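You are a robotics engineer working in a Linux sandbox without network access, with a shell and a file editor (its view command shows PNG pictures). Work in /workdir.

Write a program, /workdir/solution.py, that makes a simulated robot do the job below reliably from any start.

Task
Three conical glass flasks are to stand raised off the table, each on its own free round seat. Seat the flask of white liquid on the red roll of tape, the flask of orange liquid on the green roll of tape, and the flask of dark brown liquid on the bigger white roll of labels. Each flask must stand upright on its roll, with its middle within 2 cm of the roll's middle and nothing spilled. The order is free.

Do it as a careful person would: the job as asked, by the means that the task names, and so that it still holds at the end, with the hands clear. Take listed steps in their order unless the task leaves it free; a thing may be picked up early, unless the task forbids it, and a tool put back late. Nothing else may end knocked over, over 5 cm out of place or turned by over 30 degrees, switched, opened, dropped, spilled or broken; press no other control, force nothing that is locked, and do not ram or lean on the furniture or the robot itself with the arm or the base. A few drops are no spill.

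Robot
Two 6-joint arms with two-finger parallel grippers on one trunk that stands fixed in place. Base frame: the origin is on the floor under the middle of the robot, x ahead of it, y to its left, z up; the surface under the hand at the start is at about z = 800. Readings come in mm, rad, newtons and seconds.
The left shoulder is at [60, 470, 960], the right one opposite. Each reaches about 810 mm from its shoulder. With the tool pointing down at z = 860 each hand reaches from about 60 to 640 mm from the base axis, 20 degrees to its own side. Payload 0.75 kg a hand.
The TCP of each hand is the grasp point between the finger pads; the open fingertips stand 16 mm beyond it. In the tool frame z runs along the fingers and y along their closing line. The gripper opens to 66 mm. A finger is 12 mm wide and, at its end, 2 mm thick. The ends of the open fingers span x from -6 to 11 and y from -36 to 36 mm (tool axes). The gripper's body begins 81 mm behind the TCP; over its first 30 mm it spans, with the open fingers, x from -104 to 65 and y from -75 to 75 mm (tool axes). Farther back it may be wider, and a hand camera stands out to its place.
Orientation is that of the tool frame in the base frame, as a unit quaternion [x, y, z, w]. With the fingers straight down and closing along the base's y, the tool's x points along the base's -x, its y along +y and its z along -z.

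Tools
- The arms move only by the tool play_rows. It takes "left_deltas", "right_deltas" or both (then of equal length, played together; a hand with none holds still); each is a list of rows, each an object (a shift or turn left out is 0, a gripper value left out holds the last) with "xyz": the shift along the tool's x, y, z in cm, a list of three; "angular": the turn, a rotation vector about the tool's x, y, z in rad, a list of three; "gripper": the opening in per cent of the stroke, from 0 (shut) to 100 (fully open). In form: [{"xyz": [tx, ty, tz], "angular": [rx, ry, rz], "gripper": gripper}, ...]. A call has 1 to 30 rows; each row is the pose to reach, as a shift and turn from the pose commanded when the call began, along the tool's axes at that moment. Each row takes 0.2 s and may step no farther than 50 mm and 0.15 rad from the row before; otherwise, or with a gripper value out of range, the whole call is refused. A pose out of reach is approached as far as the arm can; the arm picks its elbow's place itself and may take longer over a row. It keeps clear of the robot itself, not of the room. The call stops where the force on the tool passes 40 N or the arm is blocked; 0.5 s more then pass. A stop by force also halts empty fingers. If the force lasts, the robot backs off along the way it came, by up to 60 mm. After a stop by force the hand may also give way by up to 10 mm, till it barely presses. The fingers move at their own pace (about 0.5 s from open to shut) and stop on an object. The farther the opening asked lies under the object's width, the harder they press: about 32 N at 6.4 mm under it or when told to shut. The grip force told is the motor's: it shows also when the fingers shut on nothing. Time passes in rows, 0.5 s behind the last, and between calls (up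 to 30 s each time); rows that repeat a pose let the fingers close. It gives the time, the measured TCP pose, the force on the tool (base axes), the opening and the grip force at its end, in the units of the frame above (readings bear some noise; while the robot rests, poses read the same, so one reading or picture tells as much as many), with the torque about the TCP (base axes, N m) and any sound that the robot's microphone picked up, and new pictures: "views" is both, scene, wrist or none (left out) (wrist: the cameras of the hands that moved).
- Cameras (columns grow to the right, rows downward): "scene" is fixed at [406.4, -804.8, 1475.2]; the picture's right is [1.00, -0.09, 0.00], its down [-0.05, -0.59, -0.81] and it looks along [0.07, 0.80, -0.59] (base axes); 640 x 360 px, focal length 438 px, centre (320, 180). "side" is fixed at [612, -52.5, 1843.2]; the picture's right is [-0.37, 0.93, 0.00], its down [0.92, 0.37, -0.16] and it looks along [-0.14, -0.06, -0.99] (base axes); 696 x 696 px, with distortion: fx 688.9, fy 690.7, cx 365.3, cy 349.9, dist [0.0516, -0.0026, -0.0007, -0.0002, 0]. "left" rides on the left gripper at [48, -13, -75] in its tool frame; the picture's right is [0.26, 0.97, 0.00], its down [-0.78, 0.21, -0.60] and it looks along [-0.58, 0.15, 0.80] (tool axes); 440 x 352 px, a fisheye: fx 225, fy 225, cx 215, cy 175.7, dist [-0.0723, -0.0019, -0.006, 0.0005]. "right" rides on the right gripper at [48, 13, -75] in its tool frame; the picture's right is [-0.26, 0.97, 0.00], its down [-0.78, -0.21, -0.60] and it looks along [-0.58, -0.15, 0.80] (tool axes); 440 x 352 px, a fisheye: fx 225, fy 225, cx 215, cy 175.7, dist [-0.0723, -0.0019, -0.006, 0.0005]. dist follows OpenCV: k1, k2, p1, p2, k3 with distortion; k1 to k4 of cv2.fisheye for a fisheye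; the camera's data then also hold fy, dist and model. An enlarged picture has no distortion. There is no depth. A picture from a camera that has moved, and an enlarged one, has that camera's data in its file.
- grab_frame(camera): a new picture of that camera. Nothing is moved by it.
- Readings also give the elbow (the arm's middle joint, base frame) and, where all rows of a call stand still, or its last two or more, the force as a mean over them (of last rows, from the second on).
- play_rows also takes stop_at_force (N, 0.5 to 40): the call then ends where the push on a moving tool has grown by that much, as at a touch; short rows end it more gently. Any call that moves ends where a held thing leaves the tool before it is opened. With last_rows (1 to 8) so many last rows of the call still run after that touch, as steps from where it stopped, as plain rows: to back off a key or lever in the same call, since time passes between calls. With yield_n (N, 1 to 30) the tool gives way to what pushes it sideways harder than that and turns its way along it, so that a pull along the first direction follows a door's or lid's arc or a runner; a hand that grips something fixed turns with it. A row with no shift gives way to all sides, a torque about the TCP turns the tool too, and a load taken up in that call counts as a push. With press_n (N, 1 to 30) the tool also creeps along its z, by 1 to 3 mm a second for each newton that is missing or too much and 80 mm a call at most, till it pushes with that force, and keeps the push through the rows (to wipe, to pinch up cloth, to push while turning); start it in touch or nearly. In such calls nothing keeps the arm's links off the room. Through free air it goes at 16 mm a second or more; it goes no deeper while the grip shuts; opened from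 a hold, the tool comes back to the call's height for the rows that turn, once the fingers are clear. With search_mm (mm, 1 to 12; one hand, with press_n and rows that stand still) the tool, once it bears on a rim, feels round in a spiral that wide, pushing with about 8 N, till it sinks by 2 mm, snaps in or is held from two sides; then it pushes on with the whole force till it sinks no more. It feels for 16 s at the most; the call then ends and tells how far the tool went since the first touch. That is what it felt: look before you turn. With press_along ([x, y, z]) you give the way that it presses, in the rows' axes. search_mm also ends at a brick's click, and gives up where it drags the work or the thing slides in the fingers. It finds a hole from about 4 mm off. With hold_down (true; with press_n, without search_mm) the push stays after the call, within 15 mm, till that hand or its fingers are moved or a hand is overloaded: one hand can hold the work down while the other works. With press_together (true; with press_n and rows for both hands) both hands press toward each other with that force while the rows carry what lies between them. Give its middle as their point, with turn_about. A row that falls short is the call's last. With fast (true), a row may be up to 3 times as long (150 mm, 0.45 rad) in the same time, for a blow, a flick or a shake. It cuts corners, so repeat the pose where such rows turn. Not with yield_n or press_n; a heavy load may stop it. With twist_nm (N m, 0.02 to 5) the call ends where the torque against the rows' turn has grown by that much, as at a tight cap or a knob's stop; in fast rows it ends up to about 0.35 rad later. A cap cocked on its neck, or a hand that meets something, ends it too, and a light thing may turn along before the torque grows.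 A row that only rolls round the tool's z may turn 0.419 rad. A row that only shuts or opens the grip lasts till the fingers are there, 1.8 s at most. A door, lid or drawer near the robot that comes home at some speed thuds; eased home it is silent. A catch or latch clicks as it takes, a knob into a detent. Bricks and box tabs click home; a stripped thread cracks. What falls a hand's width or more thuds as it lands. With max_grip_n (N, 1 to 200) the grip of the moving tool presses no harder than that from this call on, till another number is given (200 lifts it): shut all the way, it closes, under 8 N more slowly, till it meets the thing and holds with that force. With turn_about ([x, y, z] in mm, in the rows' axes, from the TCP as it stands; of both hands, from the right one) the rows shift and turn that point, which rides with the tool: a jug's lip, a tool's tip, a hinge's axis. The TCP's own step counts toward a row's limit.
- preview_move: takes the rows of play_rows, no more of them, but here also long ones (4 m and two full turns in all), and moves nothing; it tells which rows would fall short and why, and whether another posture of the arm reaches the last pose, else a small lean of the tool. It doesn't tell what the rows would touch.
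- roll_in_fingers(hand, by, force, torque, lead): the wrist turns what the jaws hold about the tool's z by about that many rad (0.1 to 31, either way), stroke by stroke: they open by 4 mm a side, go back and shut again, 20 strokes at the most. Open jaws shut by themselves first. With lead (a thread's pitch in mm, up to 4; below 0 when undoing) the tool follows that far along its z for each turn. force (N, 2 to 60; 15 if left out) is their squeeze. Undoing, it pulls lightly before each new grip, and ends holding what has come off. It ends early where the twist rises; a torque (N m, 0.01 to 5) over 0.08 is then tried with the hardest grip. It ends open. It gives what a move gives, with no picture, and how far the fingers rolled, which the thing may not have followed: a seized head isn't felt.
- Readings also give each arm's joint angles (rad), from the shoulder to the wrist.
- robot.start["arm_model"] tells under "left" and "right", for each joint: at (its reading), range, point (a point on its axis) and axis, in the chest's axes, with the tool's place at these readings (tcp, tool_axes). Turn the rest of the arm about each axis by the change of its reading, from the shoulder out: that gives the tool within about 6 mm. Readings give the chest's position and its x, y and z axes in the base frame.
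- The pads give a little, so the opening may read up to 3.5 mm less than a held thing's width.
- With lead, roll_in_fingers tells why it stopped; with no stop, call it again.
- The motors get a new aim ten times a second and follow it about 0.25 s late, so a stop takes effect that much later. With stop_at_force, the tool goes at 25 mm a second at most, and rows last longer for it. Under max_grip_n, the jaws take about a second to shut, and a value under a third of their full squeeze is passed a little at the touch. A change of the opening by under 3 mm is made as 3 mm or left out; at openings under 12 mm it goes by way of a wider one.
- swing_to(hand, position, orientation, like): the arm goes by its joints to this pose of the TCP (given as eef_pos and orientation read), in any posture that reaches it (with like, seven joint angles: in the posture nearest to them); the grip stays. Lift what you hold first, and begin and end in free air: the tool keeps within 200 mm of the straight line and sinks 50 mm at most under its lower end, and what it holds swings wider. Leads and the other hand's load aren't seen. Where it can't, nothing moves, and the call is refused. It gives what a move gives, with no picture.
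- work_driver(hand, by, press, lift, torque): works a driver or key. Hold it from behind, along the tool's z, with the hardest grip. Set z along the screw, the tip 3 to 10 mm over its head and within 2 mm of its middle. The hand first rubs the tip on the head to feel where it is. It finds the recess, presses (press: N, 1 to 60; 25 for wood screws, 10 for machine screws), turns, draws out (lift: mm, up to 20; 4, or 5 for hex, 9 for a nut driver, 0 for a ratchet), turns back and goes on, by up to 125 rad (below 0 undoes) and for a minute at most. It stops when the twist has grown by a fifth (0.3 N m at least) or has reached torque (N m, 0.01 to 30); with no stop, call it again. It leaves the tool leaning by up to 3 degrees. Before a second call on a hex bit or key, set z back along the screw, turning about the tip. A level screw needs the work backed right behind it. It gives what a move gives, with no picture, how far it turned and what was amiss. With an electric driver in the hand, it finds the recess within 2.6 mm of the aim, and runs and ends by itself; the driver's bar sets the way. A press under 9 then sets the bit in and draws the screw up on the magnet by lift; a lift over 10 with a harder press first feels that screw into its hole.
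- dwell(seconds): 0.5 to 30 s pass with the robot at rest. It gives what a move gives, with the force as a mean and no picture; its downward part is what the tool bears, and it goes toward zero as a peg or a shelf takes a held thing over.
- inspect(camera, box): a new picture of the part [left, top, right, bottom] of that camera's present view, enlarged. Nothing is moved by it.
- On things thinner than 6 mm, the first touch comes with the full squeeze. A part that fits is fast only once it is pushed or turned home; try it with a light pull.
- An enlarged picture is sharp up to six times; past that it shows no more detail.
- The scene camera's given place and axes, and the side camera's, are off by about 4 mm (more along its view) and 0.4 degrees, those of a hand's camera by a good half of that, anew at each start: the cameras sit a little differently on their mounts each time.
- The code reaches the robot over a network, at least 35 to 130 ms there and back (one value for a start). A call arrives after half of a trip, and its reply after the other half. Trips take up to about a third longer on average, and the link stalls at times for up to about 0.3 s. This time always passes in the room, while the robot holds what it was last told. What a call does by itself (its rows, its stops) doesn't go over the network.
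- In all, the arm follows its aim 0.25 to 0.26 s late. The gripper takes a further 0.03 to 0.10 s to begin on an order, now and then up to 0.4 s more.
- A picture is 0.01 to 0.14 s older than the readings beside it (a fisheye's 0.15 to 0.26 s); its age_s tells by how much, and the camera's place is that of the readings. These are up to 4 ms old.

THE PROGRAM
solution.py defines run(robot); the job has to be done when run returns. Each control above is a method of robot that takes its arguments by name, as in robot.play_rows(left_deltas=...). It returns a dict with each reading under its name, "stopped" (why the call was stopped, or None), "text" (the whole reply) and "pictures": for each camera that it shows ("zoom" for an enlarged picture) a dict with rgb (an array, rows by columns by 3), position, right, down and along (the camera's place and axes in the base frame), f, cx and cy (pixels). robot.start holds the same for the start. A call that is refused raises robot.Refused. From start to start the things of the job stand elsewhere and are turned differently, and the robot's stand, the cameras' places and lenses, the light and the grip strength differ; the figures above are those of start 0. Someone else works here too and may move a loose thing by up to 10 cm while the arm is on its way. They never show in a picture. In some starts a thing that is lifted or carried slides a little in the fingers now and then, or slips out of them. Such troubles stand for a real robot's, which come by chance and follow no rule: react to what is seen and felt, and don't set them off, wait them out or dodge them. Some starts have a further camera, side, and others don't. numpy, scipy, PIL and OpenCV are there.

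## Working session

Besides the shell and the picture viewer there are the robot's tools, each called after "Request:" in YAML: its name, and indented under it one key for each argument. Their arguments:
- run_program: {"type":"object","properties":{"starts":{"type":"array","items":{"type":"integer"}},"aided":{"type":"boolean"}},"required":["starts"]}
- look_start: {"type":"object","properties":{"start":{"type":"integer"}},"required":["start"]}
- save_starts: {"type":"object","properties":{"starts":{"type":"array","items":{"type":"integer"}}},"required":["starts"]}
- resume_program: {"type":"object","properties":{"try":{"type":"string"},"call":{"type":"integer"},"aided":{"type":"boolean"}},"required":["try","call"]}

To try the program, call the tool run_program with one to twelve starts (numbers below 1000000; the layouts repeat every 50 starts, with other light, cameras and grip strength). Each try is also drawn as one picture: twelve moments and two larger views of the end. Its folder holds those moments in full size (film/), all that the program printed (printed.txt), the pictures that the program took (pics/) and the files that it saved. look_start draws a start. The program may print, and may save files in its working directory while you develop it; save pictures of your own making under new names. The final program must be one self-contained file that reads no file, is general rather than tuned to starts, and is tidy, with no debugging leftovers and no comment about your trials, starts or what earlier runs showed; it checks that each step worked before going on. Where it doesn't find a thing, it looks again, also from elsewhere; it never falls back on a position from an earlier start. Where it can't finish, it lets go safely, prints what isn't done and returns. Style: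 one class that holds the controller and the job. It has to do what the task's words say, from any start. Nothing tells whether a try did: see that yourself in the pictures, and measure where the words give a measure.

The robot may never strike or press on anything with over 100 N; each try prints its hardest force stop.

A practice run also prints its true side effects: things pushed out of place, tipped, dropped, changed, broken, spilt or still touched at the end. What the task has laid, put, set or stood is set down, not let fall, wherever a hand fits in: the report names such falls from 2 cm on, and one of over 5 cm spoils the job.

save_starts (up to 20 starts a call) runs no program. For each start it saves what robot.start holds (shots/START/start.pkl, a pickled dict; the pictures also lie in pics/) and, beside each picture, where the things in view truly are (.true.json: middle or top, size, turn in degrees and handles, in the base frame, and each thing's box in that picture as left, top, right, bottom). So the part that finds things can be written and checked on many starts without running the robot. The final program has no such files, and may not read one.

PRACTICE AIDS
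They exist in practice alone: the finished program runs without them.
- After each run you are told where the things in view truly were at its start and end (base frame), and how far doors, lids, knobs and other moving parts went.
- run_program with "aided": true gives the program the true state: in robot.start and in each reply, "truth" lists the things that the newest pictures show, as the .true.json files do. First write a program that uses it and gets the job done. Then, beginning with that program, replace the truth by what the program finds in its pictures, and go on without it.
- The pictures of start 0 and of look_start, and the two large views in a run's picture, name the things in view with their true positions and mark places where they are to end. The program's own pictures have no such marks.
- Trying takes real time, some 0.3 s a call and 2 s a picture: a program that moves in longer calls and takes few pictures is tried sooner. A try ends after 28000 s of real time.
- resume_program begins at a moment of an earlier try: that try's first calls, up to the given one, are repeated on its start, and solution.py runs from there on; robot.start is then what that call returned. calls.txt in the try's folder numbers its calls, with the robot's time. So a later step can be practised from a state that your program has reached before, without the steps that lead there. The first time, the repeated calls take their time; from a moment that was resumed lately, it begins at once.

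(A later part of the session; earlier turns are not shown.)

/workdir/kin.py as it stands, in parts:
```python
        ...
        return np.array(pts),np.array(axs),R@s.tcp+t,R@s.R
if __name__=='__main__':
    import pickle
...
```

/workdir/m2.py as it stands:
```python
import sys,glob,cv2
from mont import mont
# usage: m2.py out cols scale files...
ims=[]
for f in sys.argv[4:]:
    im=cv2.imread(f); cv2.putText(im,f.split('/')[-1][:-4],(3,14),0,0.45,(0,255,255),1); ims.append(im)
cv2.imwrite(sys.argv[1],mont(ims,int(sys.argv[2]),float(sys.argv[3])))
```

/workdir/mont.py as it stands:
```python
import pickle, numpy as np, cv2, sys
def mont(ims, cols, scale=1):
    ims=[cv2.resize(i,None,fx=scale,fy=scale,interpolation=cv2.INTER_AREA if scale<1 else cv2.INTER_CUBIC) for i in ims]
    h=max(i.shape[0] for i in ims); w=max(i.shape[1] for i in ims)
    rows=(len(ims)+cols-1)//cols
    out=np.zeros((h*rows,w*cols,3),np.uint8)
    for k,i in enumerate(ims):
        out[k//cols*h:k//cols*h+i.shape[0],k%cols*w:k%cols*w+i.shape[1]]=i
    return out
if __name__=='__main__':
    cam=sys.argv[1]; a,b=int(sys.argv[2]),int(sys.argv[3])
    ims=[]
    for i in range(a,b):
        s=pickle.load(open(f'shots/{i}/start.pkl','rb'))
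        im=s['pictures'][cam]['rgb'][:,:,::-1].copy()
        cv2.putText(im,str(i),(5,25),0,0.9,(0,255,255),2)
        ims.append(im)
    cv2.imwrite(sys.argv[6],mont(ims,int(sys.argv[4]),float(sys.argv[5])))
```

Request:
run_program:
  starts: [2]
  aided: true

```text
start 2: the program ran to its end; ended at 39 s after 41 calls; force stops 0; side effects: none; picture: runs/005_start2/film.png
truly, at the start (base frame, mm): conical flask middle [420.0, 150.0, 872.0], turned 180.0 degrees; insulating tape middle [541.0, 105.0, 809.0], turned -140.0 degrees; conical flask middle [420.0, 0.0, 872.0], turned 180.0 degrees; insulating tape middle [610.0, -10.0, 809.0], turned -7.0 degrees; conical flask middle [420.0, -150.0, 872.0], turned 180.0 degrees; label roll middle [661.0, -175.0, 820.0], turned 156.0 degrees; pliers middle [550.0, -428.0, 808.0], turned -5.0 degrees; cross screwdriver middle [550.0, -500.0, 815.0], turned -170.0 degrees
truly, at the end (base frame, mm): conical flask middle [420.0, 150.0, 872.0], turned 180.0 degrees; insulating tape middle [541.0, 105.0, 809.0], turned -140.0 degrees; conical flask middle [420.0, 0.0, 872.0], turned 180.0 degrees; insulating tape middle [610.0, -10.0, 809.0], turned -7.0 degrees; conical flask middle [663.0, -173.0, 912.0], turned 179.0 degrees; label roll middle [661.0, -175.0, 820.0], turned 156.0 degrees; glass beaker middle [750.0, 0.0, 850.0], turned 180.0 degrees; pliers middle [550.0, -428.0, 808.0], turned -5.0 degrees; cross screwdriver middle [550.0, -500.0, 815.0], turned -170.0 degrees; hand brush middle [929.0, -480.0, 839.0], turned 180.0 degrees
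0.5 -174.5  970.6] d [-0.5  0.5 -0.4] dr [-0.2 -0.1  0. ] F [-0.4, 1.5, 8.0] T [-0.19, 0.24, -0.32] w 34.7 20.9 q [  33.   37.    0.   72.  -61.   28. -108.] None
z-8 t 33.4 pos [ 659.9 -173.1  969.8] d [-1.1  1.9  2.8] dr [-0.1 -0.6  0.5] F [4.5, 5.6, 9.4] T [-0.13, 0.06, -0.26] w 34.7 21.2 q [  33.   37.    0.   72.  -62.   28. -106.] None
z-12 t 34.6 pos [ 660.2 -173.   969.8] d [-0.8  2.   6.8] dr [ 0.1 -0.7  0.2] F [-0.8, 0.7, 10.8] T [-0.12, 0.09, -0.29] w 34.6 20.9 q [  33.   37.    0.   72.  -63.   28. -105.] None
open t 37.5 pos [ 659.8 -172.6  969.5] d [-1.2  2.4  6.5] dr [ 0.1 -0.6  0.3] F [-1.5, -0.8, -0.6] T [-0.01, -0.06, 0.11] w 65.6 0.0 q [  33.   37.    0.   72.  -62.   28. -106.] None
back t 39.2 pos [ 594.5 -182.1  987. ] d [  2.5  -1.1 -28. ] dr [-1.7  2.2 -0.2] F [15.0, 10.7, -3.9] T [0.1, -0.06, 0.29] w 65.6 0.0 q [  37.   25.    0.   87.  -64.   31. -103.] None
swing left [([420.0, -150.0, 872.0], 0)]
swing right [([420.0, -150.0, 872.0], 0)]
move right [([420.0, -150.0, 872.0], 0)]
 right [([420.0, -150.0, 872.0], 0)]
zoom right [([420.0, -150.0, 872.0], 0)]
move right [([420.0, -150.0, 872.0], 0)]
swing right [([420.0, -150.0, 872.0], 0)]
d100 right [([420.0, -150.0, 872.0], 0)]
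 right [([420.0, -150.0, 872.0], 0)]
d50 right [([420.0, -150.0, 872.0], 0)]
 right [([420.0, -150.0, 872.0], 0)]
d0 right [([420.0, -150.0, 872.0], 0)]
 right [([420.0, -150.0, 872.0], 0)]
close right [([420.0, -151.0, 873.0], 1)]
 right [([420.0, -151.0, 873.0], 1)]
lift right [([420.0, -153.0, 917.0], 2)]
 right [([420.0, -153.0, 917.0], 2)]
 scene [([420.0, -153.0, 917.0], 2)]
c120 right [([541.0, -177.0, 936.0], 1)]
 right [([541.0, -177.0, 936.0], 1)]
c80 right [([581.0, -177.0, 935.0], 1)]
 right [([581.0, -177.0, 935.0], 1)]
c40 right [([619.0, -175.0, 934.0], 1)]
 right [([619.0, -175.0, 934.0], 1)]
c0 right [([659.0, -173.0, 934.0], 1)]
 right [([659.0, -173.0, 934.0], 1)]
z20 right [([662.0, -173.0, 926.0], 1)]
z12 right [([664.0, -173.0, 921.0], 1)]
z8 right [([663.0, -174.0, 915.0], 1)]
z4 right [([663.0, -174.0, 913.0], 1)]
z0 right [([663.0, -174.0, 913.0], 1)]
z-4 right [([663.0, -174.0, 913.0], 1)]
z-8 right [([663.0, -173.0, 913.0], 0)]
z-12 right [([663.0, -173.0, 913.0], 0)]
 right [([663.0, -173.0, 913.0], 0)]
 scene [([663.0, -173.0, 913.0], 0)]
open right [([663.0, -173.0, 912.0], 0)]
 right [([663.0, -173.0, 912.0], 0)]
back right [([663.0, -173.0, 912.0], 0)]
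 right [([663.0, -173.0, 912.0], 0)]
 scene [([663.0, -173.0, 912.0], 0)]
```

```bash
cd /workdir; head -24 runs/005_start2/printed.txt | cut -c1-210; ls runs/005_start2/pics | grep png | tr '\n' ' '; python3 m2.py tmp/a.png 4 1.1 $(ls runs/005_start2/pics/*right.png | tail -12)
```

```text
swing t 1.8 pos [ 335.8  479.5 1123.4] d [ 5.8 -0.5 -6.6] dr [-0.   1.1  0.1] F [13.3, -0.1, 8.3] T [0.02, -0.33, 0.03] w 65.9 0.0 q [ -2. -14.   0.  93.   0. 102.  -2.] None
swing t 4.2 pos [ 353.4 -208.4 1009.3] d [  2.2  -0.4 -10.7] dr [-1.1  1.4 -0.5] F [11.3, 7.8, 0.3] T [-0.21, 0.03, -0.26] w 65.9 0.1 q [ 43. -18.   0. 138. -58.   4.  60.] None
move t 5.0 pos [ 352.  -207.5 1009.2] d [ 0.8  0.5 84.2] dr [-0.8  1.2 -0.1] F [5.3, 7.9, 2.3] T [-0.13, 0.07, -0.34] w 65.9 0.1 q [ 43. -18.   0. 138. -63.   3.  65.] None
move t 7.5 pos [ 332.5 -225.8 1125.4] d [ 1.3  2.2 75.4] dr [-1.3  1.6  0.1] F [1.9, 3.3, -9.1] T [0.15, -0.3, 0.05] w 65.9 0.1 q [ 43. -31.   0. 124.  -6.  29.   7.] None
swing t 9.5 pos [ 333.2 -161.1 1004.8] d [-0.5 -3.6 -5.2] dr [-0.2  1.  -0.6] F [-2.1, -10.8, -0.1] T [0.2, 0.22, 0.16] w 65.9 0.1 q [ 71.  -1.   0. 122. -71.  56. -72.] None
d100 t 10.7 pos [ 334.2 -159.4  983.5] d [ 0.5 -1.9 -1.5] dr [ 0.   0.4 -0.5] F [1.1, 0.3, 6.5] T [-0.1, 0.02, -0.31] w 65.9 0.0 q [ 71.   2.   0. 123. -75.  55. -66.] None
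d50 t 12.1 pos [ 373.8 -157.   956.1] d [-3.1 -3.2 -3.9] dr [-0.7  0.6 -0.1] F [-6.7, -8.6, 2.6] T [-0.11, -0.04, -0.28] w 65.9 0.1 q [ 65.   8.   0. 122. -81.  49. -63.] None
d0 t 13.5 pos [ 416.1 -152.8  930.7] d [-3.9 -2.8 -4.3] dr [-0.6  0.6 -0.2] F [-7.9, -7.9, 3.3] T [-0.07, -0.11, -0.31] w 65.9 0.1 q [ 59.  15.   0. 118. -87.  44. -60.] None
close t 15.5 pos [ 416.9 -151.6  930.7] d [-3.1 -1.6 -4.3] dr [-0.6  0.7 -0.1] F [-4.7, -5.0, 1.8] T [-0.23, -0.2, -0.15] w 34.9 21.1 q [ 59.  15.   0. 117. -87.  44. -60.] None
lift t 17.7 pos [ 417.2 -151.3  974.1] d [ -2.8  -1.3 -25.9] dr [-2.2  1.8  0.1] F [1.3, 1.8, -10.8] T [0.11, 0.02, 0.31] w 34.9 20.7 q [ 58.  10.   0. 114. -76.  45. -75.] None
c120 t 20.3 pos [ 537.5 -177.4  994.3] d [ -3.5  -2.4 -10.7] dr [-0.6  0.8 -0.2] F [-11.5, -8.7, -1.4] T [-0.27, -0.08, -0.23] w 34.9 21.1 q [ 42.  17.   0.  99. -73.  33. -89.] None
c80 t 21.7 pos [ 577.4 -177.   993.2] d [ -3.6  -2.  -11.8] dr [-0.6  1.1 -0.2] F [-13.0, -9.2, -1.5] T [-0.24, -0.04, -0.25] w 34.9 21.3 q [ 39.  23.   0.  91. -68.  31. -96.] None
c40 t 23.1 pos [ 616.  -175.4  992.2] d [ -5.   -0.4 -12.8] dr [-0.6  1.1 -0.2] F [-14.5, -10.0, -1.8] T [-0.28, 0.01, -0.26] w 34.9 21.2 q [  36.   28.    0.   81.  -62.   31. -105.] None
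c0 t 24.5 pos [ 656.4 -174.2  991.4] d [ -4.6   0.8 -13.6] dr [-0.5  1.1  0.1] F [-16.9, -11.4, -1.5] T [0.06, -0.19, 0.23] w 34.9 21.1 q [  33.   35.    0.   70.  -53.   31. -116.] None
z20 t 26.1 pos [ 658.6 -174.4  984. ] d [ -2.4   0.6 -11. ] dr [-0.5  1.  -0.1] F [-6.8, -3.0, 3.0] T [-0.11, 0.23, -0.29] w 34.9 21.1 q [  33.   36.    0.   70.  -54.   30. -114.] None
z12 t 27.5 pos [ 660.2 -174.6  978.2] d [-0.8  0.4 -8.8] dr [-0.3  0.8 -0.1] F [0.8, 1.8, 3.6] T [-0.1, 0.19, -0.27] w 34.9 21.1 q [  33.   36.    0.   70.  -56.   30. -112.] None
z8 t 28.8 pos [ 659.1 -175.3  972.9] d [ -1.9  -0.3 -10.1] dr [-0.3  0.9 -0.2] F [-3.0, -0.8, 2.8] T [-0.07, 0.11, -0.22] w 34.9 20.9 q [  33.   36.    0.   71.  -58.   29. -111.] None
z4 t 30.0 pos [ 659.5 -174.7  970.7] d [-1.5  0.3 -8.3] dr [-0.4  0.6 -0. ] F [-0.9, 1.7, 4.0] T [-0.14, 0.16, -0.34] w 34.9 20.9 q [  33.   37.    0.   72.  -59.   29. -110.] None
z0 t 31.1 pos [ 659.8 -174.6  970.7] d [-1.2  0.4 -4.3] dr [-0.3  0.3  0. ] F [-0.1, 2.1, 5.9] T [-0.17, 0.2, -0.33] w 34.7 20.7 q [  33.   37.    0.   72.  -60.   28. -109.] None
z-4 t 32.3 pos [ 660.5 -174.5  970.6] d [-0.5  0.5 -0.4] dr [-0.2 -0.1  0. ] F [-0.4, 1.5, 8.0] T [-0.19, 0.24, -0.32] w 34.7 20.9 q [  33.   37.    0.   72.  -61.   28. -108.] None
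z-8 t 33.4 pos [ 659.9 -173.1  969.8] d [-1.1  1.9  2.8] dr [-0.1 -0.6  0.5] F [4.5, 5.6, 9.4] T [-0.13, 0.06, -0.26] w 34.7 21.2 q [  33.   37.    0.   72.  -62.   28. -106.] None
z-12 t 34.6 pos [ 660.2 -173.   969.8] d [-0.8  2.   6.8] dr [ 0.1 -0.7  0.2] F [-0.8, 0.7, 10.8] T [-0.12, 0.09, -0.29] w 34.6 20.9 q [  33.   37.    0.   72.  -63.   28. -105.] None
open t 37.5 pos [ 659.8 -172.6  969.5] d [-1.2  2.4  6.5] dr [ 0.1 -0.6  0.3] F [-1.5, -0.8, -0.6] T [-0.01, -0.06, 0.11] w 65.6 0.0 q [  33.   37.    0.   72.  -62.   28. -106.] None
back t 39.2 pos [ 594.5 -182.1  987. ] d [  2.5  -1.1 -28. ] dr [-1.7  2.2 -0.2] F [15.0, 10.7, -3.9] T [0.1, -0.06, 0.29] w 65.6 0.0 q [  37.   25.    0.   87.  -64.   31. -103.] None
000_left.png 000_right.png 000_scene.png 000_side.png 004_right.png 006_zoom.png 011_right.png 013_right.png 015_right.png 017_right.png 020_right.png 021_scene.png 023_right.png 025_right.png 028_right.png 030_right.png 041_right.png 042_scene.png 044_right.png 046_right.png 047_scene.png 
```

View /workdir/tmp/a.png

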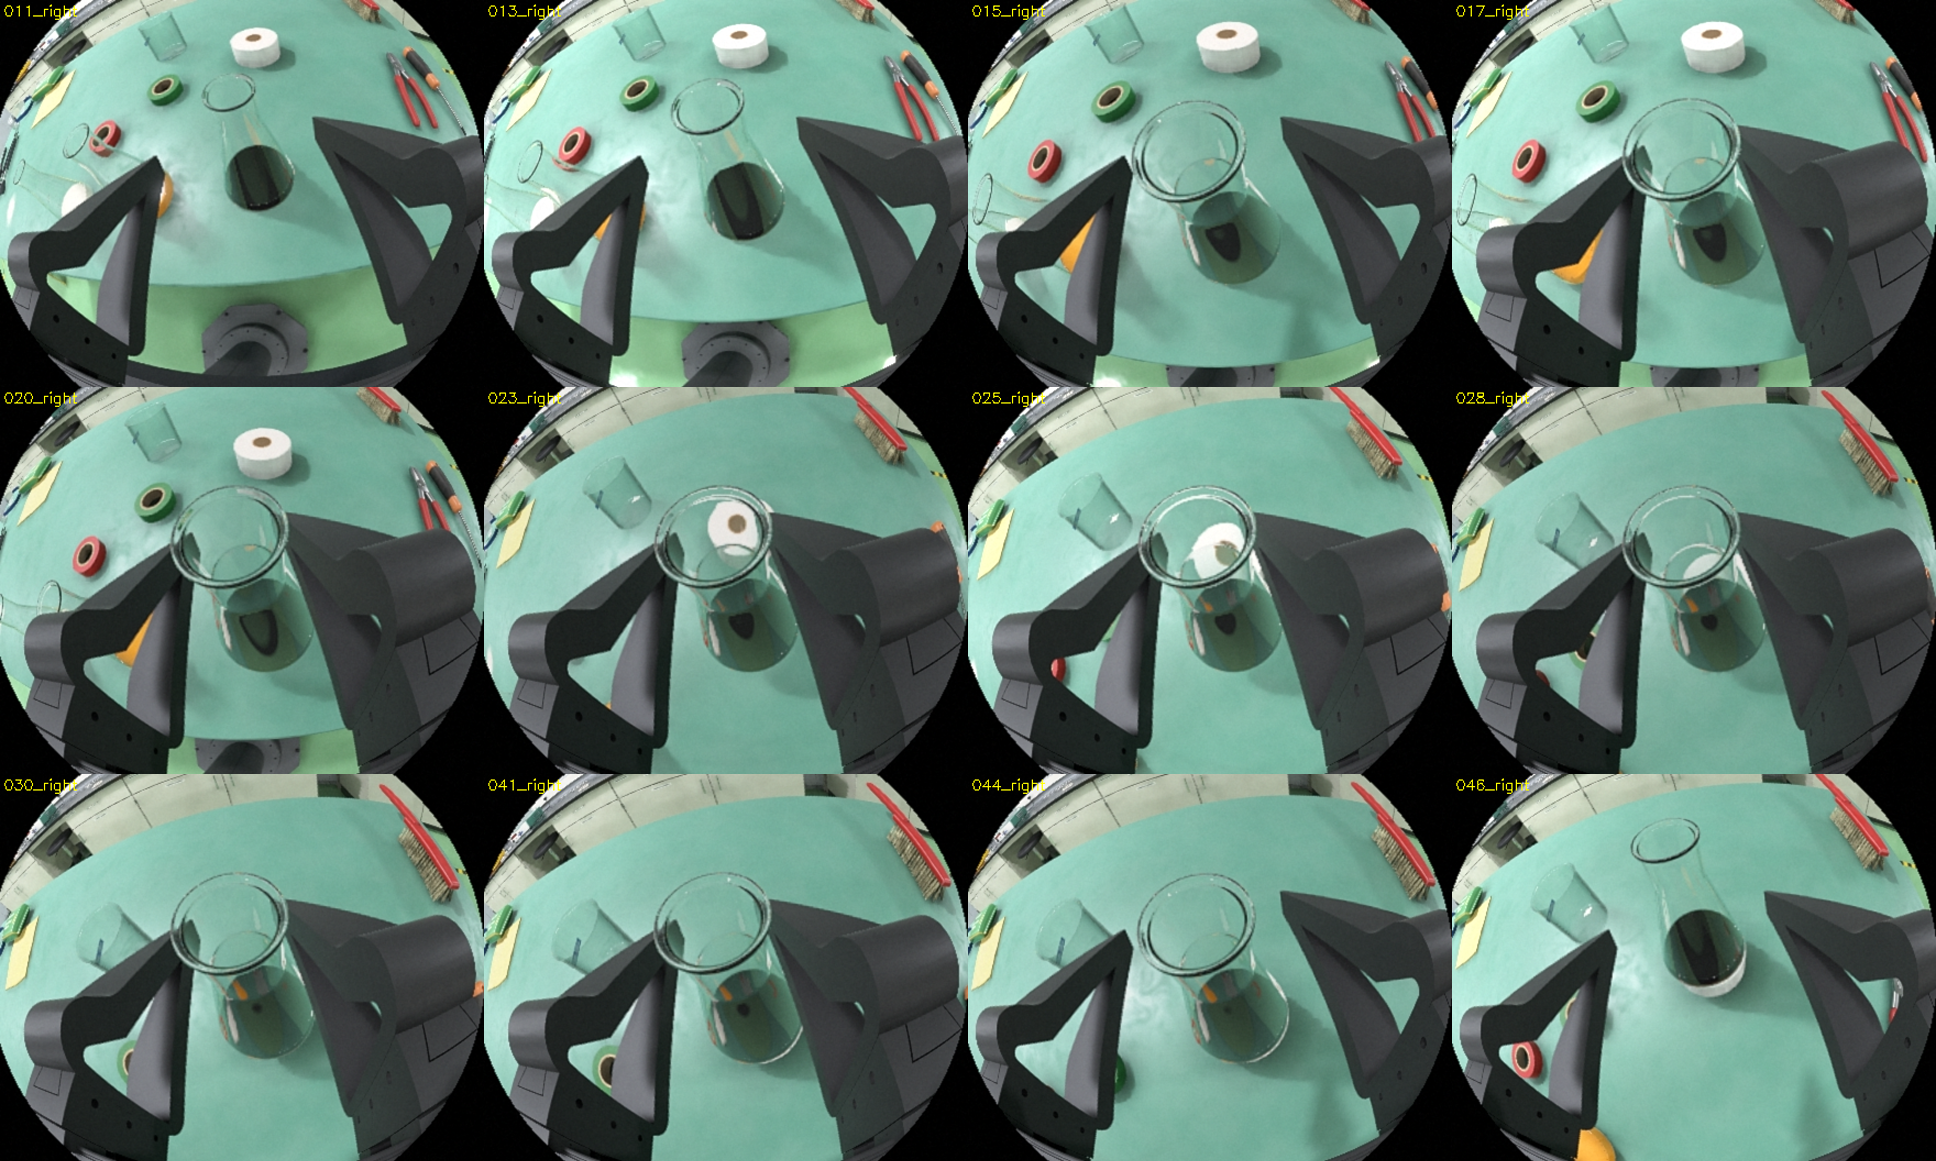

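```bash
cd /workdir; python3 - <<'E'
import pickle
L=pickle.load(open('runs/005_start2/log.pkl','rb'))
print(L[2][2]['text'][:600]); print('....'); print(L[2][2]['text'][-400:]); print(list(L[2][2]))
print(list(L[3][2])); print(L[3][2]['text'][:300])
z=L[4][2]['pictures']['zoom']; print({k:(v.shape if k=='rgb' else v) for k,v in z.items()})
E
cat > vis0.py <<'E'
import numpy as np, cv2
from scipy.spatial.transform import Rotation as Rot
def axes(p): return Rot.from_matrix(np.c_[p['right'],p['down'],p['along']]).as_matrix()
def pix(p,c):
    x,y,z=c[...,0],c[...,1],c[...,2]
    m=p.get('model'); k=p.get('dist')
    if m=='fisheye':
        r=np.hypot(x,y)+1e-9; t=np.arctan2(r,z); t2=t*t
        s=t*(1+t2*(k[0]+t2*(k[1]+t2*(k[2]+t2*k[3]))))/r; a,b=x*s,y*s
    else:
        a,b=x/z,y/z
        if k is not None:
            r2=a*a+b*b; s=1+r2*(k[0]+r2*(k[1]+r2*k[4]))
            a,b=a*s+2*k[2]*a*b+k[3]*(r2+2*a*a), b*s+k[2]*(r2+2*b*b)+2*k[3]*a*b
    return np.stack([p['cx']+p['f']*a-.5,p['cy']+p.get('fy',p['f'])*b-.5],-1)
def proj(p,P): return pix(p,(P-p['position'])@axes(p))
def ring(c,r,z,n=90):
    a=np.linspace(0,2*np.pi,n,endpoint=False); return np.c_[c[0]+r*np.cos(a),c[1]+r*np.sin(a),np.full(n,z)]
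E
python3 - <<'E'
import pickle,cv2,numpy as np
from vis0 import *
L=pickle.load(open('runs/004_start2/log.pkl','rb'))
p=[l for l in L if l[0]=='zoom'][1][2]['pictures']['zoom']
print({k:(v.shape if k=='rgb' else v) for k,v in p.items()})
S=5
im=cv2.resize(p['rgb'][:,:,::-1],None,fx=S,fy=S,interpolation=cv2.INTER_CUBIC)
cv2.imwrite('tmp/a.png',np.hstack([im[300:1500,150:900][:, :],im[300:1500,1200:2000]]))
E
```

```text
clock: 5.0
left_eef_pos: [334.9, 479.7, 1123.5]
left_orientation: [-0.001, 1.0, 0.0, -0.012]
left_wrist_force: [10.2, -1.2, 4.9]
left_wrist_torque: [0.05, -0.28, 0.03]
left_gripper_width: 65.9
left_grip_force: 0.0
left_joint angles: [-0.035, -0.244, 0.0, 1.621, 0.0, 1.789, -0.035]
left_elbow: [44.9, 469.0, 1266.0]
right_eef_pos: [352.0, -207.5, 1009.2]
right_orientation: [-0.297, 0.82, 0.168, 0.459]
right_wrist_force: [5.3, 7.9, 2.3]
right_wrist_torque: [-0.13, 0.07, -0.34]
right_gripper_width: 65.9
right_grip_force: 0.1
right_joint angles: [0.757, -0.319, 0.0, 2.414, -1.103, 0.056, 1.136]
rig
....
: [0.757, -0.319, 0.0, 2.414, -1.103, 0.056, 1.136]
right_elbow: [33.1, -495.9, 1264.0]
right hand out of reach, approached as far as the arm can: row 1 (row 1: the arm can't take that pose from this posture; short by 14.0 mm and 0.0 rad)
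right joints allow a turn about the tool's z of: [1.92, -4.712]
chest position: [0.0, 0.1, 959.9]
chest axes: [[1.0, 0.0, 0.0], [0.0, 1.0, 0.0], [0.0, 0.0, 1.0]]
['stopped', 'text', 'clock', 'left_eef_pos', 'left_orientation', 'left_wrist_force', 'left_wrist_torque', 'left_gripper_width', 'left_grip_force', 'left_joint angles', 'left_elbow', 'right_eef_pos', 'right_orientation', 'right_wrist_force', 'right_wrist_torque', 'right_gripper_width', 'right_grip_force', 'right_joint angles', 'right_elbow', 'right hand out of reach, approached as far as the arm can', "right joints allow a turn about the tool's z of", 'chest position', 'chest axes', 'truth', 'pictures']
['stopped', 'text', 'taken', 'truth', 'pictures']
taken
{'position': array([ 276. , -255.6, 1007.4]), 'right': array([-0.5186,  0.8261,  0.2202]), 'down': array([ 0.0529, -0.226 ,  0.9727]), 'along': array([0.8533, 0.5162, 0.0734]), 'f': 283.1, 'cx': 205.8, 'cy': 79.3, 'age_s': 0.198, 'rgb': (440, 440, 3)}
{'position': array([ 940. ,   91.8, 1592.9]), 'right': array([-0.2965,  0.955 ,  0.    ]), 'down': array([ 0.7479,  0.2322, -0.6219]), 'along': array([-0.5939, -0.1844, -0.7831]), 'f': 1442.1, 'cx': 215.3, 'cy': 121.1, 'age_s': 0.044, 'rgb': (360, 640, 3)}
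```

View /workdir/tmp/a.png

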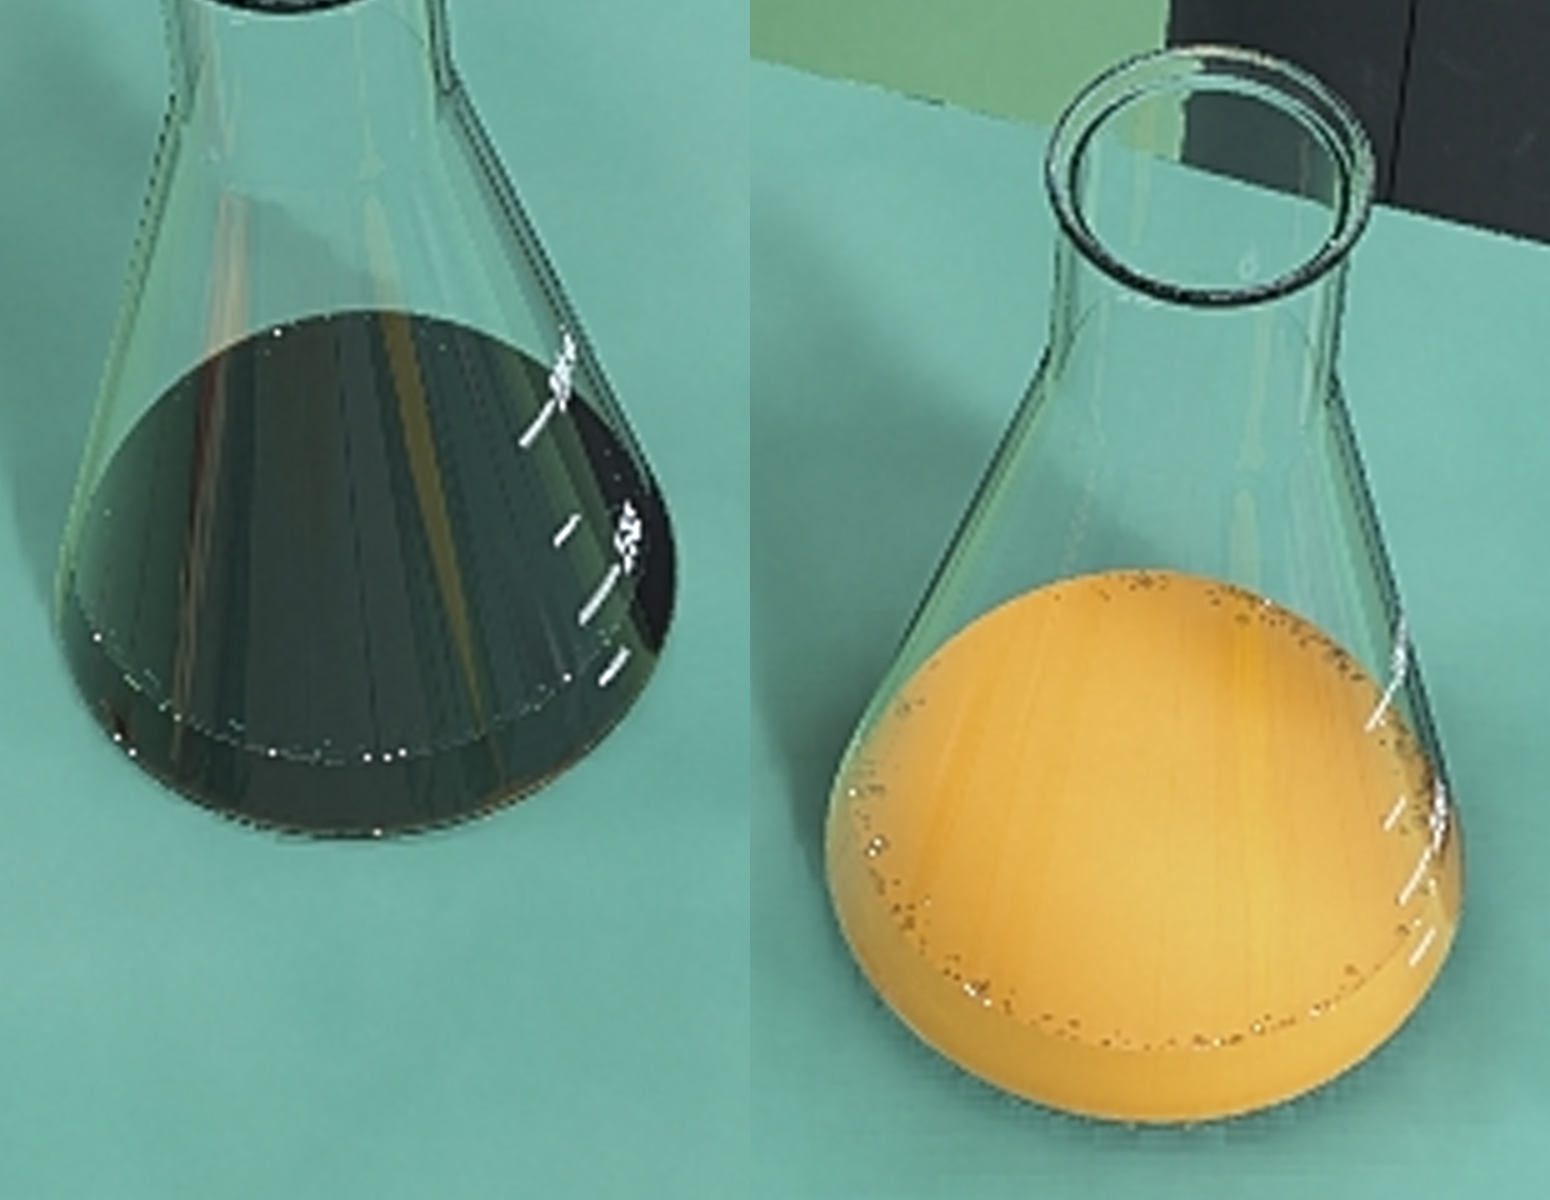

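```bash
cd /workdir; cat > data.py <<'E'
import pickle, json, glob, numpy as np
def truth(i):
    al={}
    for f in glob.glob(f'shots/{i}/pics/*.true.json'):
        for th in json.load(open(f))['things']: al[(th['name'],tuple(th['centre']))]=th
    fl=sorted([k[1] for k in al if k[0]=='conical flask'],key=lambda c:c[1])
    tp=sorted([k[1] for k in al if k[0]=='insulating tape'],key=lambda c:c[1])
    lb=[k[1] for k in al if k[0]=='label roll']
    d=dict(dark=fl[0],orange=fl[1],white=fl[2],green=tp[0],red=tp[1],label=lb[0])
    return {k:np.array([v[0],v[1],800.]) for k,v in d.items()}
def start(i): return pickle.load(open(f'shots/{i}/start.pkl','rb'))
E
cat > calib.py <<'E'
import numpy as np, cv2, pickle
from vis0 import *
from data import *
from scipy.optimize import least_squares
from scipy.ndimage import map_coordinates
np.set_printoptions(precision=2,suppress=True,linewidth=200)
def outline(p,c,rings,n=60):
    P=np.vstack([ring(c,r,c[2]+z,n) for r,z in rings]); idx=np.repeat(np.arange(len(rings)),n); ang=np.tile(np.arange(n)*2*np.pi/n,len(rings))
    d=P-p['position']; a=d.mean(0); a/=np.linalg.norm(a); e1=np.cross(a,[0.1,1,0]); e1/=np.linalg.norm(e1); e2=np.cross(a,e1)
    uv=np.c_[d@e1,d@e2]/(d@a)[:,None]*1000
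    h=cv2.convexHull(uv.astype(np.float32),returnPoints=False)[:,0]
    q=proj(p,P[h]); t=np.roll(q,-1,0)-np.roll(q,1,0); nr=np.c_[t[:,1],-t[:,0]]; nr/=np.linalg.norm(nr,axis=1)[:,None]
    if np.mean(np.sum(nr*(q-q.mean(0)),1))<0: nr=-nr
    ok=(idx[h]==np.roll(idx[h],1))&(idx[h]==np.roll(idx[h],-1))
    return idx[h][ok],ang[h][ok],q[ok],nr[ok]
def edges(p,q,nr,w,R):
    s=np.arange(-R-1,R+1.01,.25); xy=q[:,None]+s[None,:,None]*nr[:,None]
    f=map_coordinates(p['rgb']@np.array(w,float),[xy[...,1],xy[...,0]],order=1,mode='nearest')
    from scipy.ndimage import gaussian_filter1d
    g=-gaussian_filter1d(f,2.5,axis=1,order=1,mode='nearest')[:,4:-4]; k=g.argmax(1)
    st=g.max(1); ok=(k>0)&(k<g.shape[1]-1)&(st>.4*np.percentile(st,70))&(st>1)
    k=np.clip(k,1,g.shape[1]-2); i=np.arange(len(k)); a,b,c=g[i,k-1],g[i,k],g[i,k+1]
    off=s[4:-4][k]+.25*.5*(a-c)/np.minimum(a-2*b+c,-1e-6)
    return q+off[:,None]*nr,ok
def shapes(g):
    liq=[(g[0],3),(g[1],10),(g[2],g[3])]
    return dict(orange=[(liq,(1,0,-1))],white=[(liq,(1,0,0))],dark=[(liq,(0,-1,0))],
      red=[([(g[4],0),(g[4],19)],(1,-1,0)),([(g[5],19)],(0,1,0)),([(g[6],19)],(0,-1,0))],
      green=[([(g[4],0),(g[4],19)],(0,.85,-1)),([(g[5],19)],(1,0,0)),([(g[6],19)],(-1,0,0))],
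      label=[([(g[7],0),(g[7],40)],(1,0,0)),([(g[8],g[9])],(0,0,-1))])
def corr(p,x,c0):
    R=Rot.from_rotvec(x[:3]).as_matrix(); q=dict(p)
    for k in('right','down','along'): q[k]=R@p[k]
    q['position']=p['position']+x[3:]; return q
def meas(p,T,g,R):
    M=[]
    for n,c in T.items():
        for j,(rings,w) in enumerate(shapes(g)[n]):
            idx,ang,q,nr=outline(p,c,rings)
            e,ok=edges(p,q,nr,w,R if j==0 else min(R,2.5))
            if R>3 and j>0: continue
            if ok.sum()>5: M.append((n,j,idx[ok],ang[ok],e[ok],nr[ok]))
    return M
def res(p,T,g,M):
    out=[];S=shapes(g)
    for n,j,idx,ang,e,nr in M:
        rz=np.array(S[n][j][0])[idx]; P=T[n]+np.c_[rz[:,0]*np.cos(ang),rz[:,0]*np.sin(ang),rz[:,1]]
        out.append(np.sum((proj(p,P)-e)*nr,1))
    return np.concatenate(out)
if __name__=='__main__':
  g=np.array([39,41,37,26,31,19.5,16.5,40,12.5,40.])
  for cam in ('scene','side'):
    D=[]
    for i in range(0,60,2):
        p=start(i)['pictures'][cam]; p['rgb']=p['rgb'].astype(float); T=truth(i); x=np.zeros(6)
        for R in (9,5,2.5):
            M=meas(corr(p,x,0),T,g,R)
            x=least_squares(lambda x:np.r_[res(corr(p,x,0),T,g,M),x[:3]/.007,x[3:]/4],x,loss='soft_l1',f_scale=.5).x
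        D.append([p,T,x])
    for it in range(3):
        Ms=[meas(corr(p,x,0),T,g,2) for p,T,x in D]
        g=least_squares(lambda g:np.concatenate([res(corr(p,x,0),T,g,M) for (p,T,x),M in zip(D,Ms)]),g,loss='soft_l1',f_scale=.5).x
        for d,M in zip(D,Ms):
            p,T,x=d; d[2]=least_squares(lambda x:np.r_[res(corr(p,x,0),T,g,M),x[:3]/.007,x[3:]/4],x,loss='soft_l1',f_scale=.5).x
        print(cam,g,np.median(np.abs(np.concatenate([res(corr(p,x,0),T,g,M) for (p,T,x),M in zip(D,Ms)]))))
    X=np.array([d[2] for d in D]); print('rot std',np.degrees(X[:,:3]).std(0),'mean',np.degrees(X[:,:3]).mean(0),'pos std',X[:,3:].std(0))
E
time python3 calib.py
```

```text
scene [37.49 40.8  35.11 23.8  30.69 21.21 16.63 39.7  13.12 39.81] 0.18103676581585354
scene [37.55 40.84 35.36 22.17 30.64 21.17 16.6  39.61 13.1  39.8 ] 0.1751883465812909
scene [37.92 40.78 35.29 21.6  30.62 21.15 16.59 39.59 13.09 39.82] 0.16812951956868158
rot std [0.37 0.38 0.2 ] mean [-0.13  1.38 -0.01] pos std [5.79 3.5  4.4 ]
side [38.78 41.37  7.32 79.3  30.72 20.52 16.99 39.7  13.3  40.39] 0.16119313842483207
side [  39.18   41.44  520.78 -950.82   30.75   20.52   17.     39.73   13.31   40.68] 0.1577093649620355
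side [  39.18   42.37  519.65 -944.53   30.76   20.52   17.     39.75   13.31   40.8 ] 0.11884462939691283
rot std [0.13 0.42 0.19] mean [-0.06  0.18  0.01] pos std [8.47 1.52 3.61]
real	0m44.788s
user	0m47.667s
sys	0m0.769s
```

```bash
cd /workdir; python3 - <<'E'
import pickle,cv2,numpy as np
from vis0 import *
L=pickle.load(open('runs/004_start2/log.pkl','rb'))
p=[l for l in L if l[0]=='zoom'][1][2]['pictures']['zoom']
c=np.array([420.,0,800])
def box(r,z):
    q=(proj(p,ring(c,r,800+z,360))+.5)*5-[450,300]; return q.min(0).round(),q.max(0).round()
for r,z in [(19.5,144),(16,142),(17,115),(17,110),(37.7,20),(37.7,25),(37.7,30),(42,6),(42,10),(42,14),(38,0),(40,2)]: print(r,z,*box(r,z))
E
```

```text
19.5 144 [1033.  118.] [1371.  381.]
16 142 [1062.  152.] [1339.  367.]
17 115 [1043.  289.] [1330.  516.]
17 110 [1041.  315.] [1327.  541.]
37.7 20 [850. 615.] [1434. 1100.]
37.7 25 [851. 592.] [1438. 1078.]
37.7 30 [852. 570.] [1441. 1057.]
42 6 [814. 650.] [1458. 1188.]
42 10 [815. 633.] [1461. 1171.]
42 14 [815. 615.] [1464. 1154.]
38 0 [844. 700.] [1423. 1185.]
40 2 [829. 679.] [1440. 1191.]
```

```bash
cd /workdir; cat > calib2.py <<'E'
from calib import *
import calib
def shapes(g):
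    liq=[(g[0],2),(g[1],7),(g[2],g[3])]
    return dict(orange=[(liq,(1,0,-1))],white=[(liq,(1,0,0))],dark=[(liq,(0,-1,0))],
      red=[([(g[4],0),(g[4],19)],(1,-1,0)),([(g[5],19)],(0,1,0)),([(g[6],19)],(0,-1,0))],
      green=[([(g[4],0),(g[4],19)],(0,.85,-1)),([(g[5],19)],(1,0,0)),([(g[6],19)],(-1,0,0))],
      label=[([(g[7],0),(g[7],40)],(1,0,0)),([(g[8],g[9])],(0,0,-1))])
calib.shapes=shapes
g=np.array([39,41.3,37.5,16,30.7,20.7,16.8,39.7,13.2,40.3])
D=[]
for i in range(0,60,2):
    p=start(i)['pictures']['scene']; p['rgb']=p['rgb'].astype(float); T=truth(i); x=np.zeros(6)
    for R in (9,5,2.5):
        M=meas(corr(p,x,0),T,g,R)
        x=least_squares(lambda x:np.r_[res(corr(p,x,0),T,g,M),x[:3]/.007,x[3:]/4],x,loss='soft_l1',f_scale=.5).x
    D.append([p,T,x])
for it in range(4):
    Ms=[meas(corr(p,x,0),T,g,2) for p,T,x in D]
    g[:4]=least_squares(lambda h:np.concatenate([res(corr(p,x,0),T,np.r_[h,g[4:]],M) for (p,T,x),M in zip(D,Ms)]),g[:4],loss='soft_l1',f_scale=.5).x
    for d,M in zip(D,Ms):
        p,T,x=d; d[2]=least_squares(lambda x:np.r_[res(corr(p,x,0),T,g,M),x[:3]/.007,x[3:]/4],x,loss='soft_l1',f_scale=.5).x
    print(g,np.median(np.abs(np.concatenate([res(corr(p,x,0),T,g,M) for (p,T,x),M in zip(D,Ms)]))))
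X=np.array([d[2] for d in D]); print('rot std',np.degrees(X[:,:3]).std(0),'mean',np.degrees(X[:,:3]).mean(0),'pos std',X[:,3:].std(0),X[:,3:].mean(0))
for n in ('orange','white','dark'):
    gg=least_squares(lambda h:np.concatenate([res(corr(p,x,0),T,np.r_[h,g[4:]],[m for m in M if m[0]==n]) for (p,T,x),M in zip(D,Ms) if any(m[0]==n for m in M)]),g[:4],loss='soft_l1',f_scale=.5).x
    print(n,gg)
E
time python3 calib2.py
```

```text
[39.18 40.89 35.53 18.1  30.7  20.7  16.8  39.7  13.2  40.3 ] 0.15301654243159027
[39.45 40.44 35.37 18.12 30.7  20.7  16.8  39.7  13.2  40.3 ] 0.1525999265115606
[39.75 39.98 35.25 18.   30.7  20.7  16.8  39.7  13.2  40.3 ] 0.14859975188744687
[40.04 39.51 35.16 17.79 30.7  20.7  16.8  39.7  13.2  40.3 ] 0.14398785063405017
rot std [0.27 0.26 0.18] mean [-0.07  0.27  0.02] pos std [2.67 2.38 2.64] [ 4.21  0.56 -0.77]
orange [40.03 39.09 34.6  18.15]
white [40.45 38.74 35.64 17.02]
dark [40.18 40.65 35.12 17.31]
real	0m16.367s
user	0m17.482s
sys	0m0.226s
```

```bash
cd /workdir; cat > cstat.py <<'E'
from calib import *
rows={}
def samp(p,P):
    q=proj(p,P); ok=(q[:,0]>0)&(q[:,1]>0)&(q[:,0]<p['rgb'].shape[1]-1)&(q[:,1]<p['rgb'].shape[0]-1); q=q[ok].round().astype(int)
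    return p['rgb'][q[:,1],q[:,0]]
g=np.array([39,41.3,37.5,16,30.7,20.7,16.8,39.7,13.2,40.3])
for cam in('scene','side'):
  out=[]
  for i in range(60):
    p=start(i)['pictures'][cam]; p['rgb']=p['rgb'].astype(float); T=truth(i); x=np.zeros(6)
    for R in (9,4):
        M=meas(corr(p,x,0),T,g,R)
        x=least_squares(lambda x:np.r_[res(corr(p,x,0),T,g,M),x[:3]/.007,x[3:]/4],x,loss='soft_l1',f_scale=.5).x
    p=corr(p,x,0)
    X,Y=np.meshgrid(np.arange(380,750,10),np.arange(-350,350,10)); tb=np.median(samp(p,np.c_[X.ravel(),Y.ravel(),np.full(X.size,800)]),0)
    d=dict(table=tb)
    for n,k,r,z in [('white','white',25,15),('orange','orange',25,15),('dark','dark',25,15),('red','red',26,19),('green','green',26,19),('label','label',27,40),('brown','label',6,40),('core','green',18.7,19),('hole','green',8,19)]:
        d[n]=np.median(samp(p,ring(T[k],r,800+z)),0)
    out.append(d)
  print(cam)
  for n in out[0]:
    A=np.array([d[n] for d in out]); N=A/np.array([d['table'] for d in out])
    print(f'{n:7s} raw',*[np.percentile(A,q,axis=0).round() for q in(0,50,100)],' norm',*[np.percentile(N,q,axis=0) for q in(3,50,97)])
  print('bright',[(i,d['table'],d['white']) for i,d in enumerate(out) if d['table'][1]>215])
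E
python3 cstat.py
```

```text
scene
table   raw [ 96. 138. 116.] [125. 174. 152.] [208. 243. 196.]  norm [1. 1. 1.] [1. 1. 1.] [1. 1. 1.]
white   raw [195. 196. 177.] [236. 236. 220.] [255. 255. 255.]  norm [1.46 1.16 1.26] [1.92 1.36 1.48] [2.09 1.42 1.54]
orange  raw [192. 128.  34.] [232. 161.  55.] [255. 226.  84.]  norm [1.46 0.83 0.28] [1.89 0.93 0.36] [2.04 0.98 0.46]
dark    raw [34. 43. 33.] [47. 56. 46.] [75. 80. 60.]  norm [0.27 0.27 0.24] [0.37 0.32 0.3 ] [0.45 0.36 0.35]
red     raw [158.  59.  54.] [199.  72.  66.] [253. 123. 118.]  norm [1.31 0.37 0.38] [1.64 0.4  0.42] [1.74 0.57 0.6 ]
green   raw [ 58. 112.  66.] [ 81. 144.  83.] [138. 199. 140.]  norm [0.6  0.78 0.51] [0.64 0.82 0.55] [0.79 0.87 0.7 ]
label   raw [207. 214. 206.] [248. 250. 246.] [255. 255. 255.]  norm [1.51 1.19 1.33] [1.98 1.42 1.63] [2.25 1.55 1.76]
brown   raw [101.  83.  54.] [138. 111.  80.] [217. 198. 182.]  norm [1.   0.58 0.46] [1.1  0.62 0.5 ] [1.25 0.88 0.88]
core    raw [166. 164. 126.] [212. 216. 177.] [255. 255. 220.]  norm [1.35 1.06 0.98] [1.73 1.25 1.18] [1.93 1.39 1.34]
hole    raw [37. 41. 31.] [67. 82. 66.] [112. 114.  92.]  norm [0.38 0.28 0.23] [0.53 0.48 0.46] [0.81 0.56 0.52]
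bright [(5, array([208., 243., 193.]), array([255., 255., 255.])), (39, array([173., 219., 196.]), array([254., 255., 251.]))]
side
table   raw [ 97. 138. 117.] [125. 175. 150.] [144. 205. 187.]  norm [1. 1. 1.] [1. 1. 1.] [1. 1. 1.]
white   raw [65. 70. 68.] [222. 226. 207.] [254. 255. 254.]  norm [1.03 0.69 0.61] [1.83 1.32 1.41] [2.01 1.39 1.5 ]
orange  raw [66. 70. 47.] [218. 163.  79.] [247. 190. 112.]  norm [1.55 0.86 0.42] [1.75 0.94 0.53] [1.94 0.98 0.66]
dark    raw [41. 60. 46.] [63. 88. 70.] [ 95. 128. 106.]  norm [0.4  0.4  0.39] [0.51 0.5  0.46] [0.64 0.67 0.63]
red     raw [173.  70.  61.] [214.  88.  86.] [241. 112. 116.]  norm [1.6  0.41 0.44] [1.72 0.52 0.57] [1.83 0.64 0.72]
green   raw [ 64. 123.  69.] [ 85. 149.  87.] [ 98. 177. 116.]  norm [0.59 0.79 0.52] [0.68 0.85 0.58] [0.78 0.91 0.66]
label   raw [208. 207. 196.] [252. 252. 246.] [255. 255. 255.]  norm [1.81 1.3  1.42] [2.   1.43 1.64] [2.2  1.53 1.73]
brown   raw [106.  85.  59.] [138. 108.  77.] [157. 131. 100.]  norm [1.04 0.59 0.47] [1.1  0.63 0.51] [1.19 0.69 0.59]
core    raw [163. 155. 123.] [209. 202. 163.] [236. 241. 205.]  norm [1.48 1.08 0.99] [1.68 1.16 1.09] [1.83 1.23 1.18]
hole    raw [38. 42. 36.] [63. 84. 71.] [ 82. 113. 103.]  norm [0.35 0.3  0.3 ] [0.51 0.49 0.49] [0.62 0.57 0.57]
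bright []
```

```bash
cd /workdir; python3 - <<'E'
import cv2,numpy as np
from mont import mont
ims=[]
for f,(x,y,s) in [('runs/005_start2/pics/011_right.png',(208,85,40)),('runs/005_start2/pics/013_right.png',(203,97,50)),('runs/005_start2/pics/015_right.png',(202,137,65)),('runs/005_start2/pics/025_right.png',(208,137,65)),('shots/3/pics/000_left.png',(189,222,30)),('shots/11/pics/000_left.png',(191,186,30))]:
    im=cv2.imread(f)[y-s:y+s,x-s:x+s]
    g=im.mean(2).astype(np.float32); k=cv2.getStructuringElement(cv2.MORPH_ELLIPSE,(7,7))
    bh=cv2.morphologyEx(g,cv2.MORPH_BLACKHAT,k)
    ims.append(np.vstack([cv2.resize(im,(320,320),interpolation=cv2.INTER_CUBIC),cv2.cvtColor(cv2.resize(np.clip(bh*3,0,255).astype(np.uint8),(320,320),interpolation=cv2.INTER_CUBIC),cv2.COLOR_GRAY2BGR)]))
cv2.imwrite('tmp/a.png',mont(ims,6))
E
```

```text
(no output)
```

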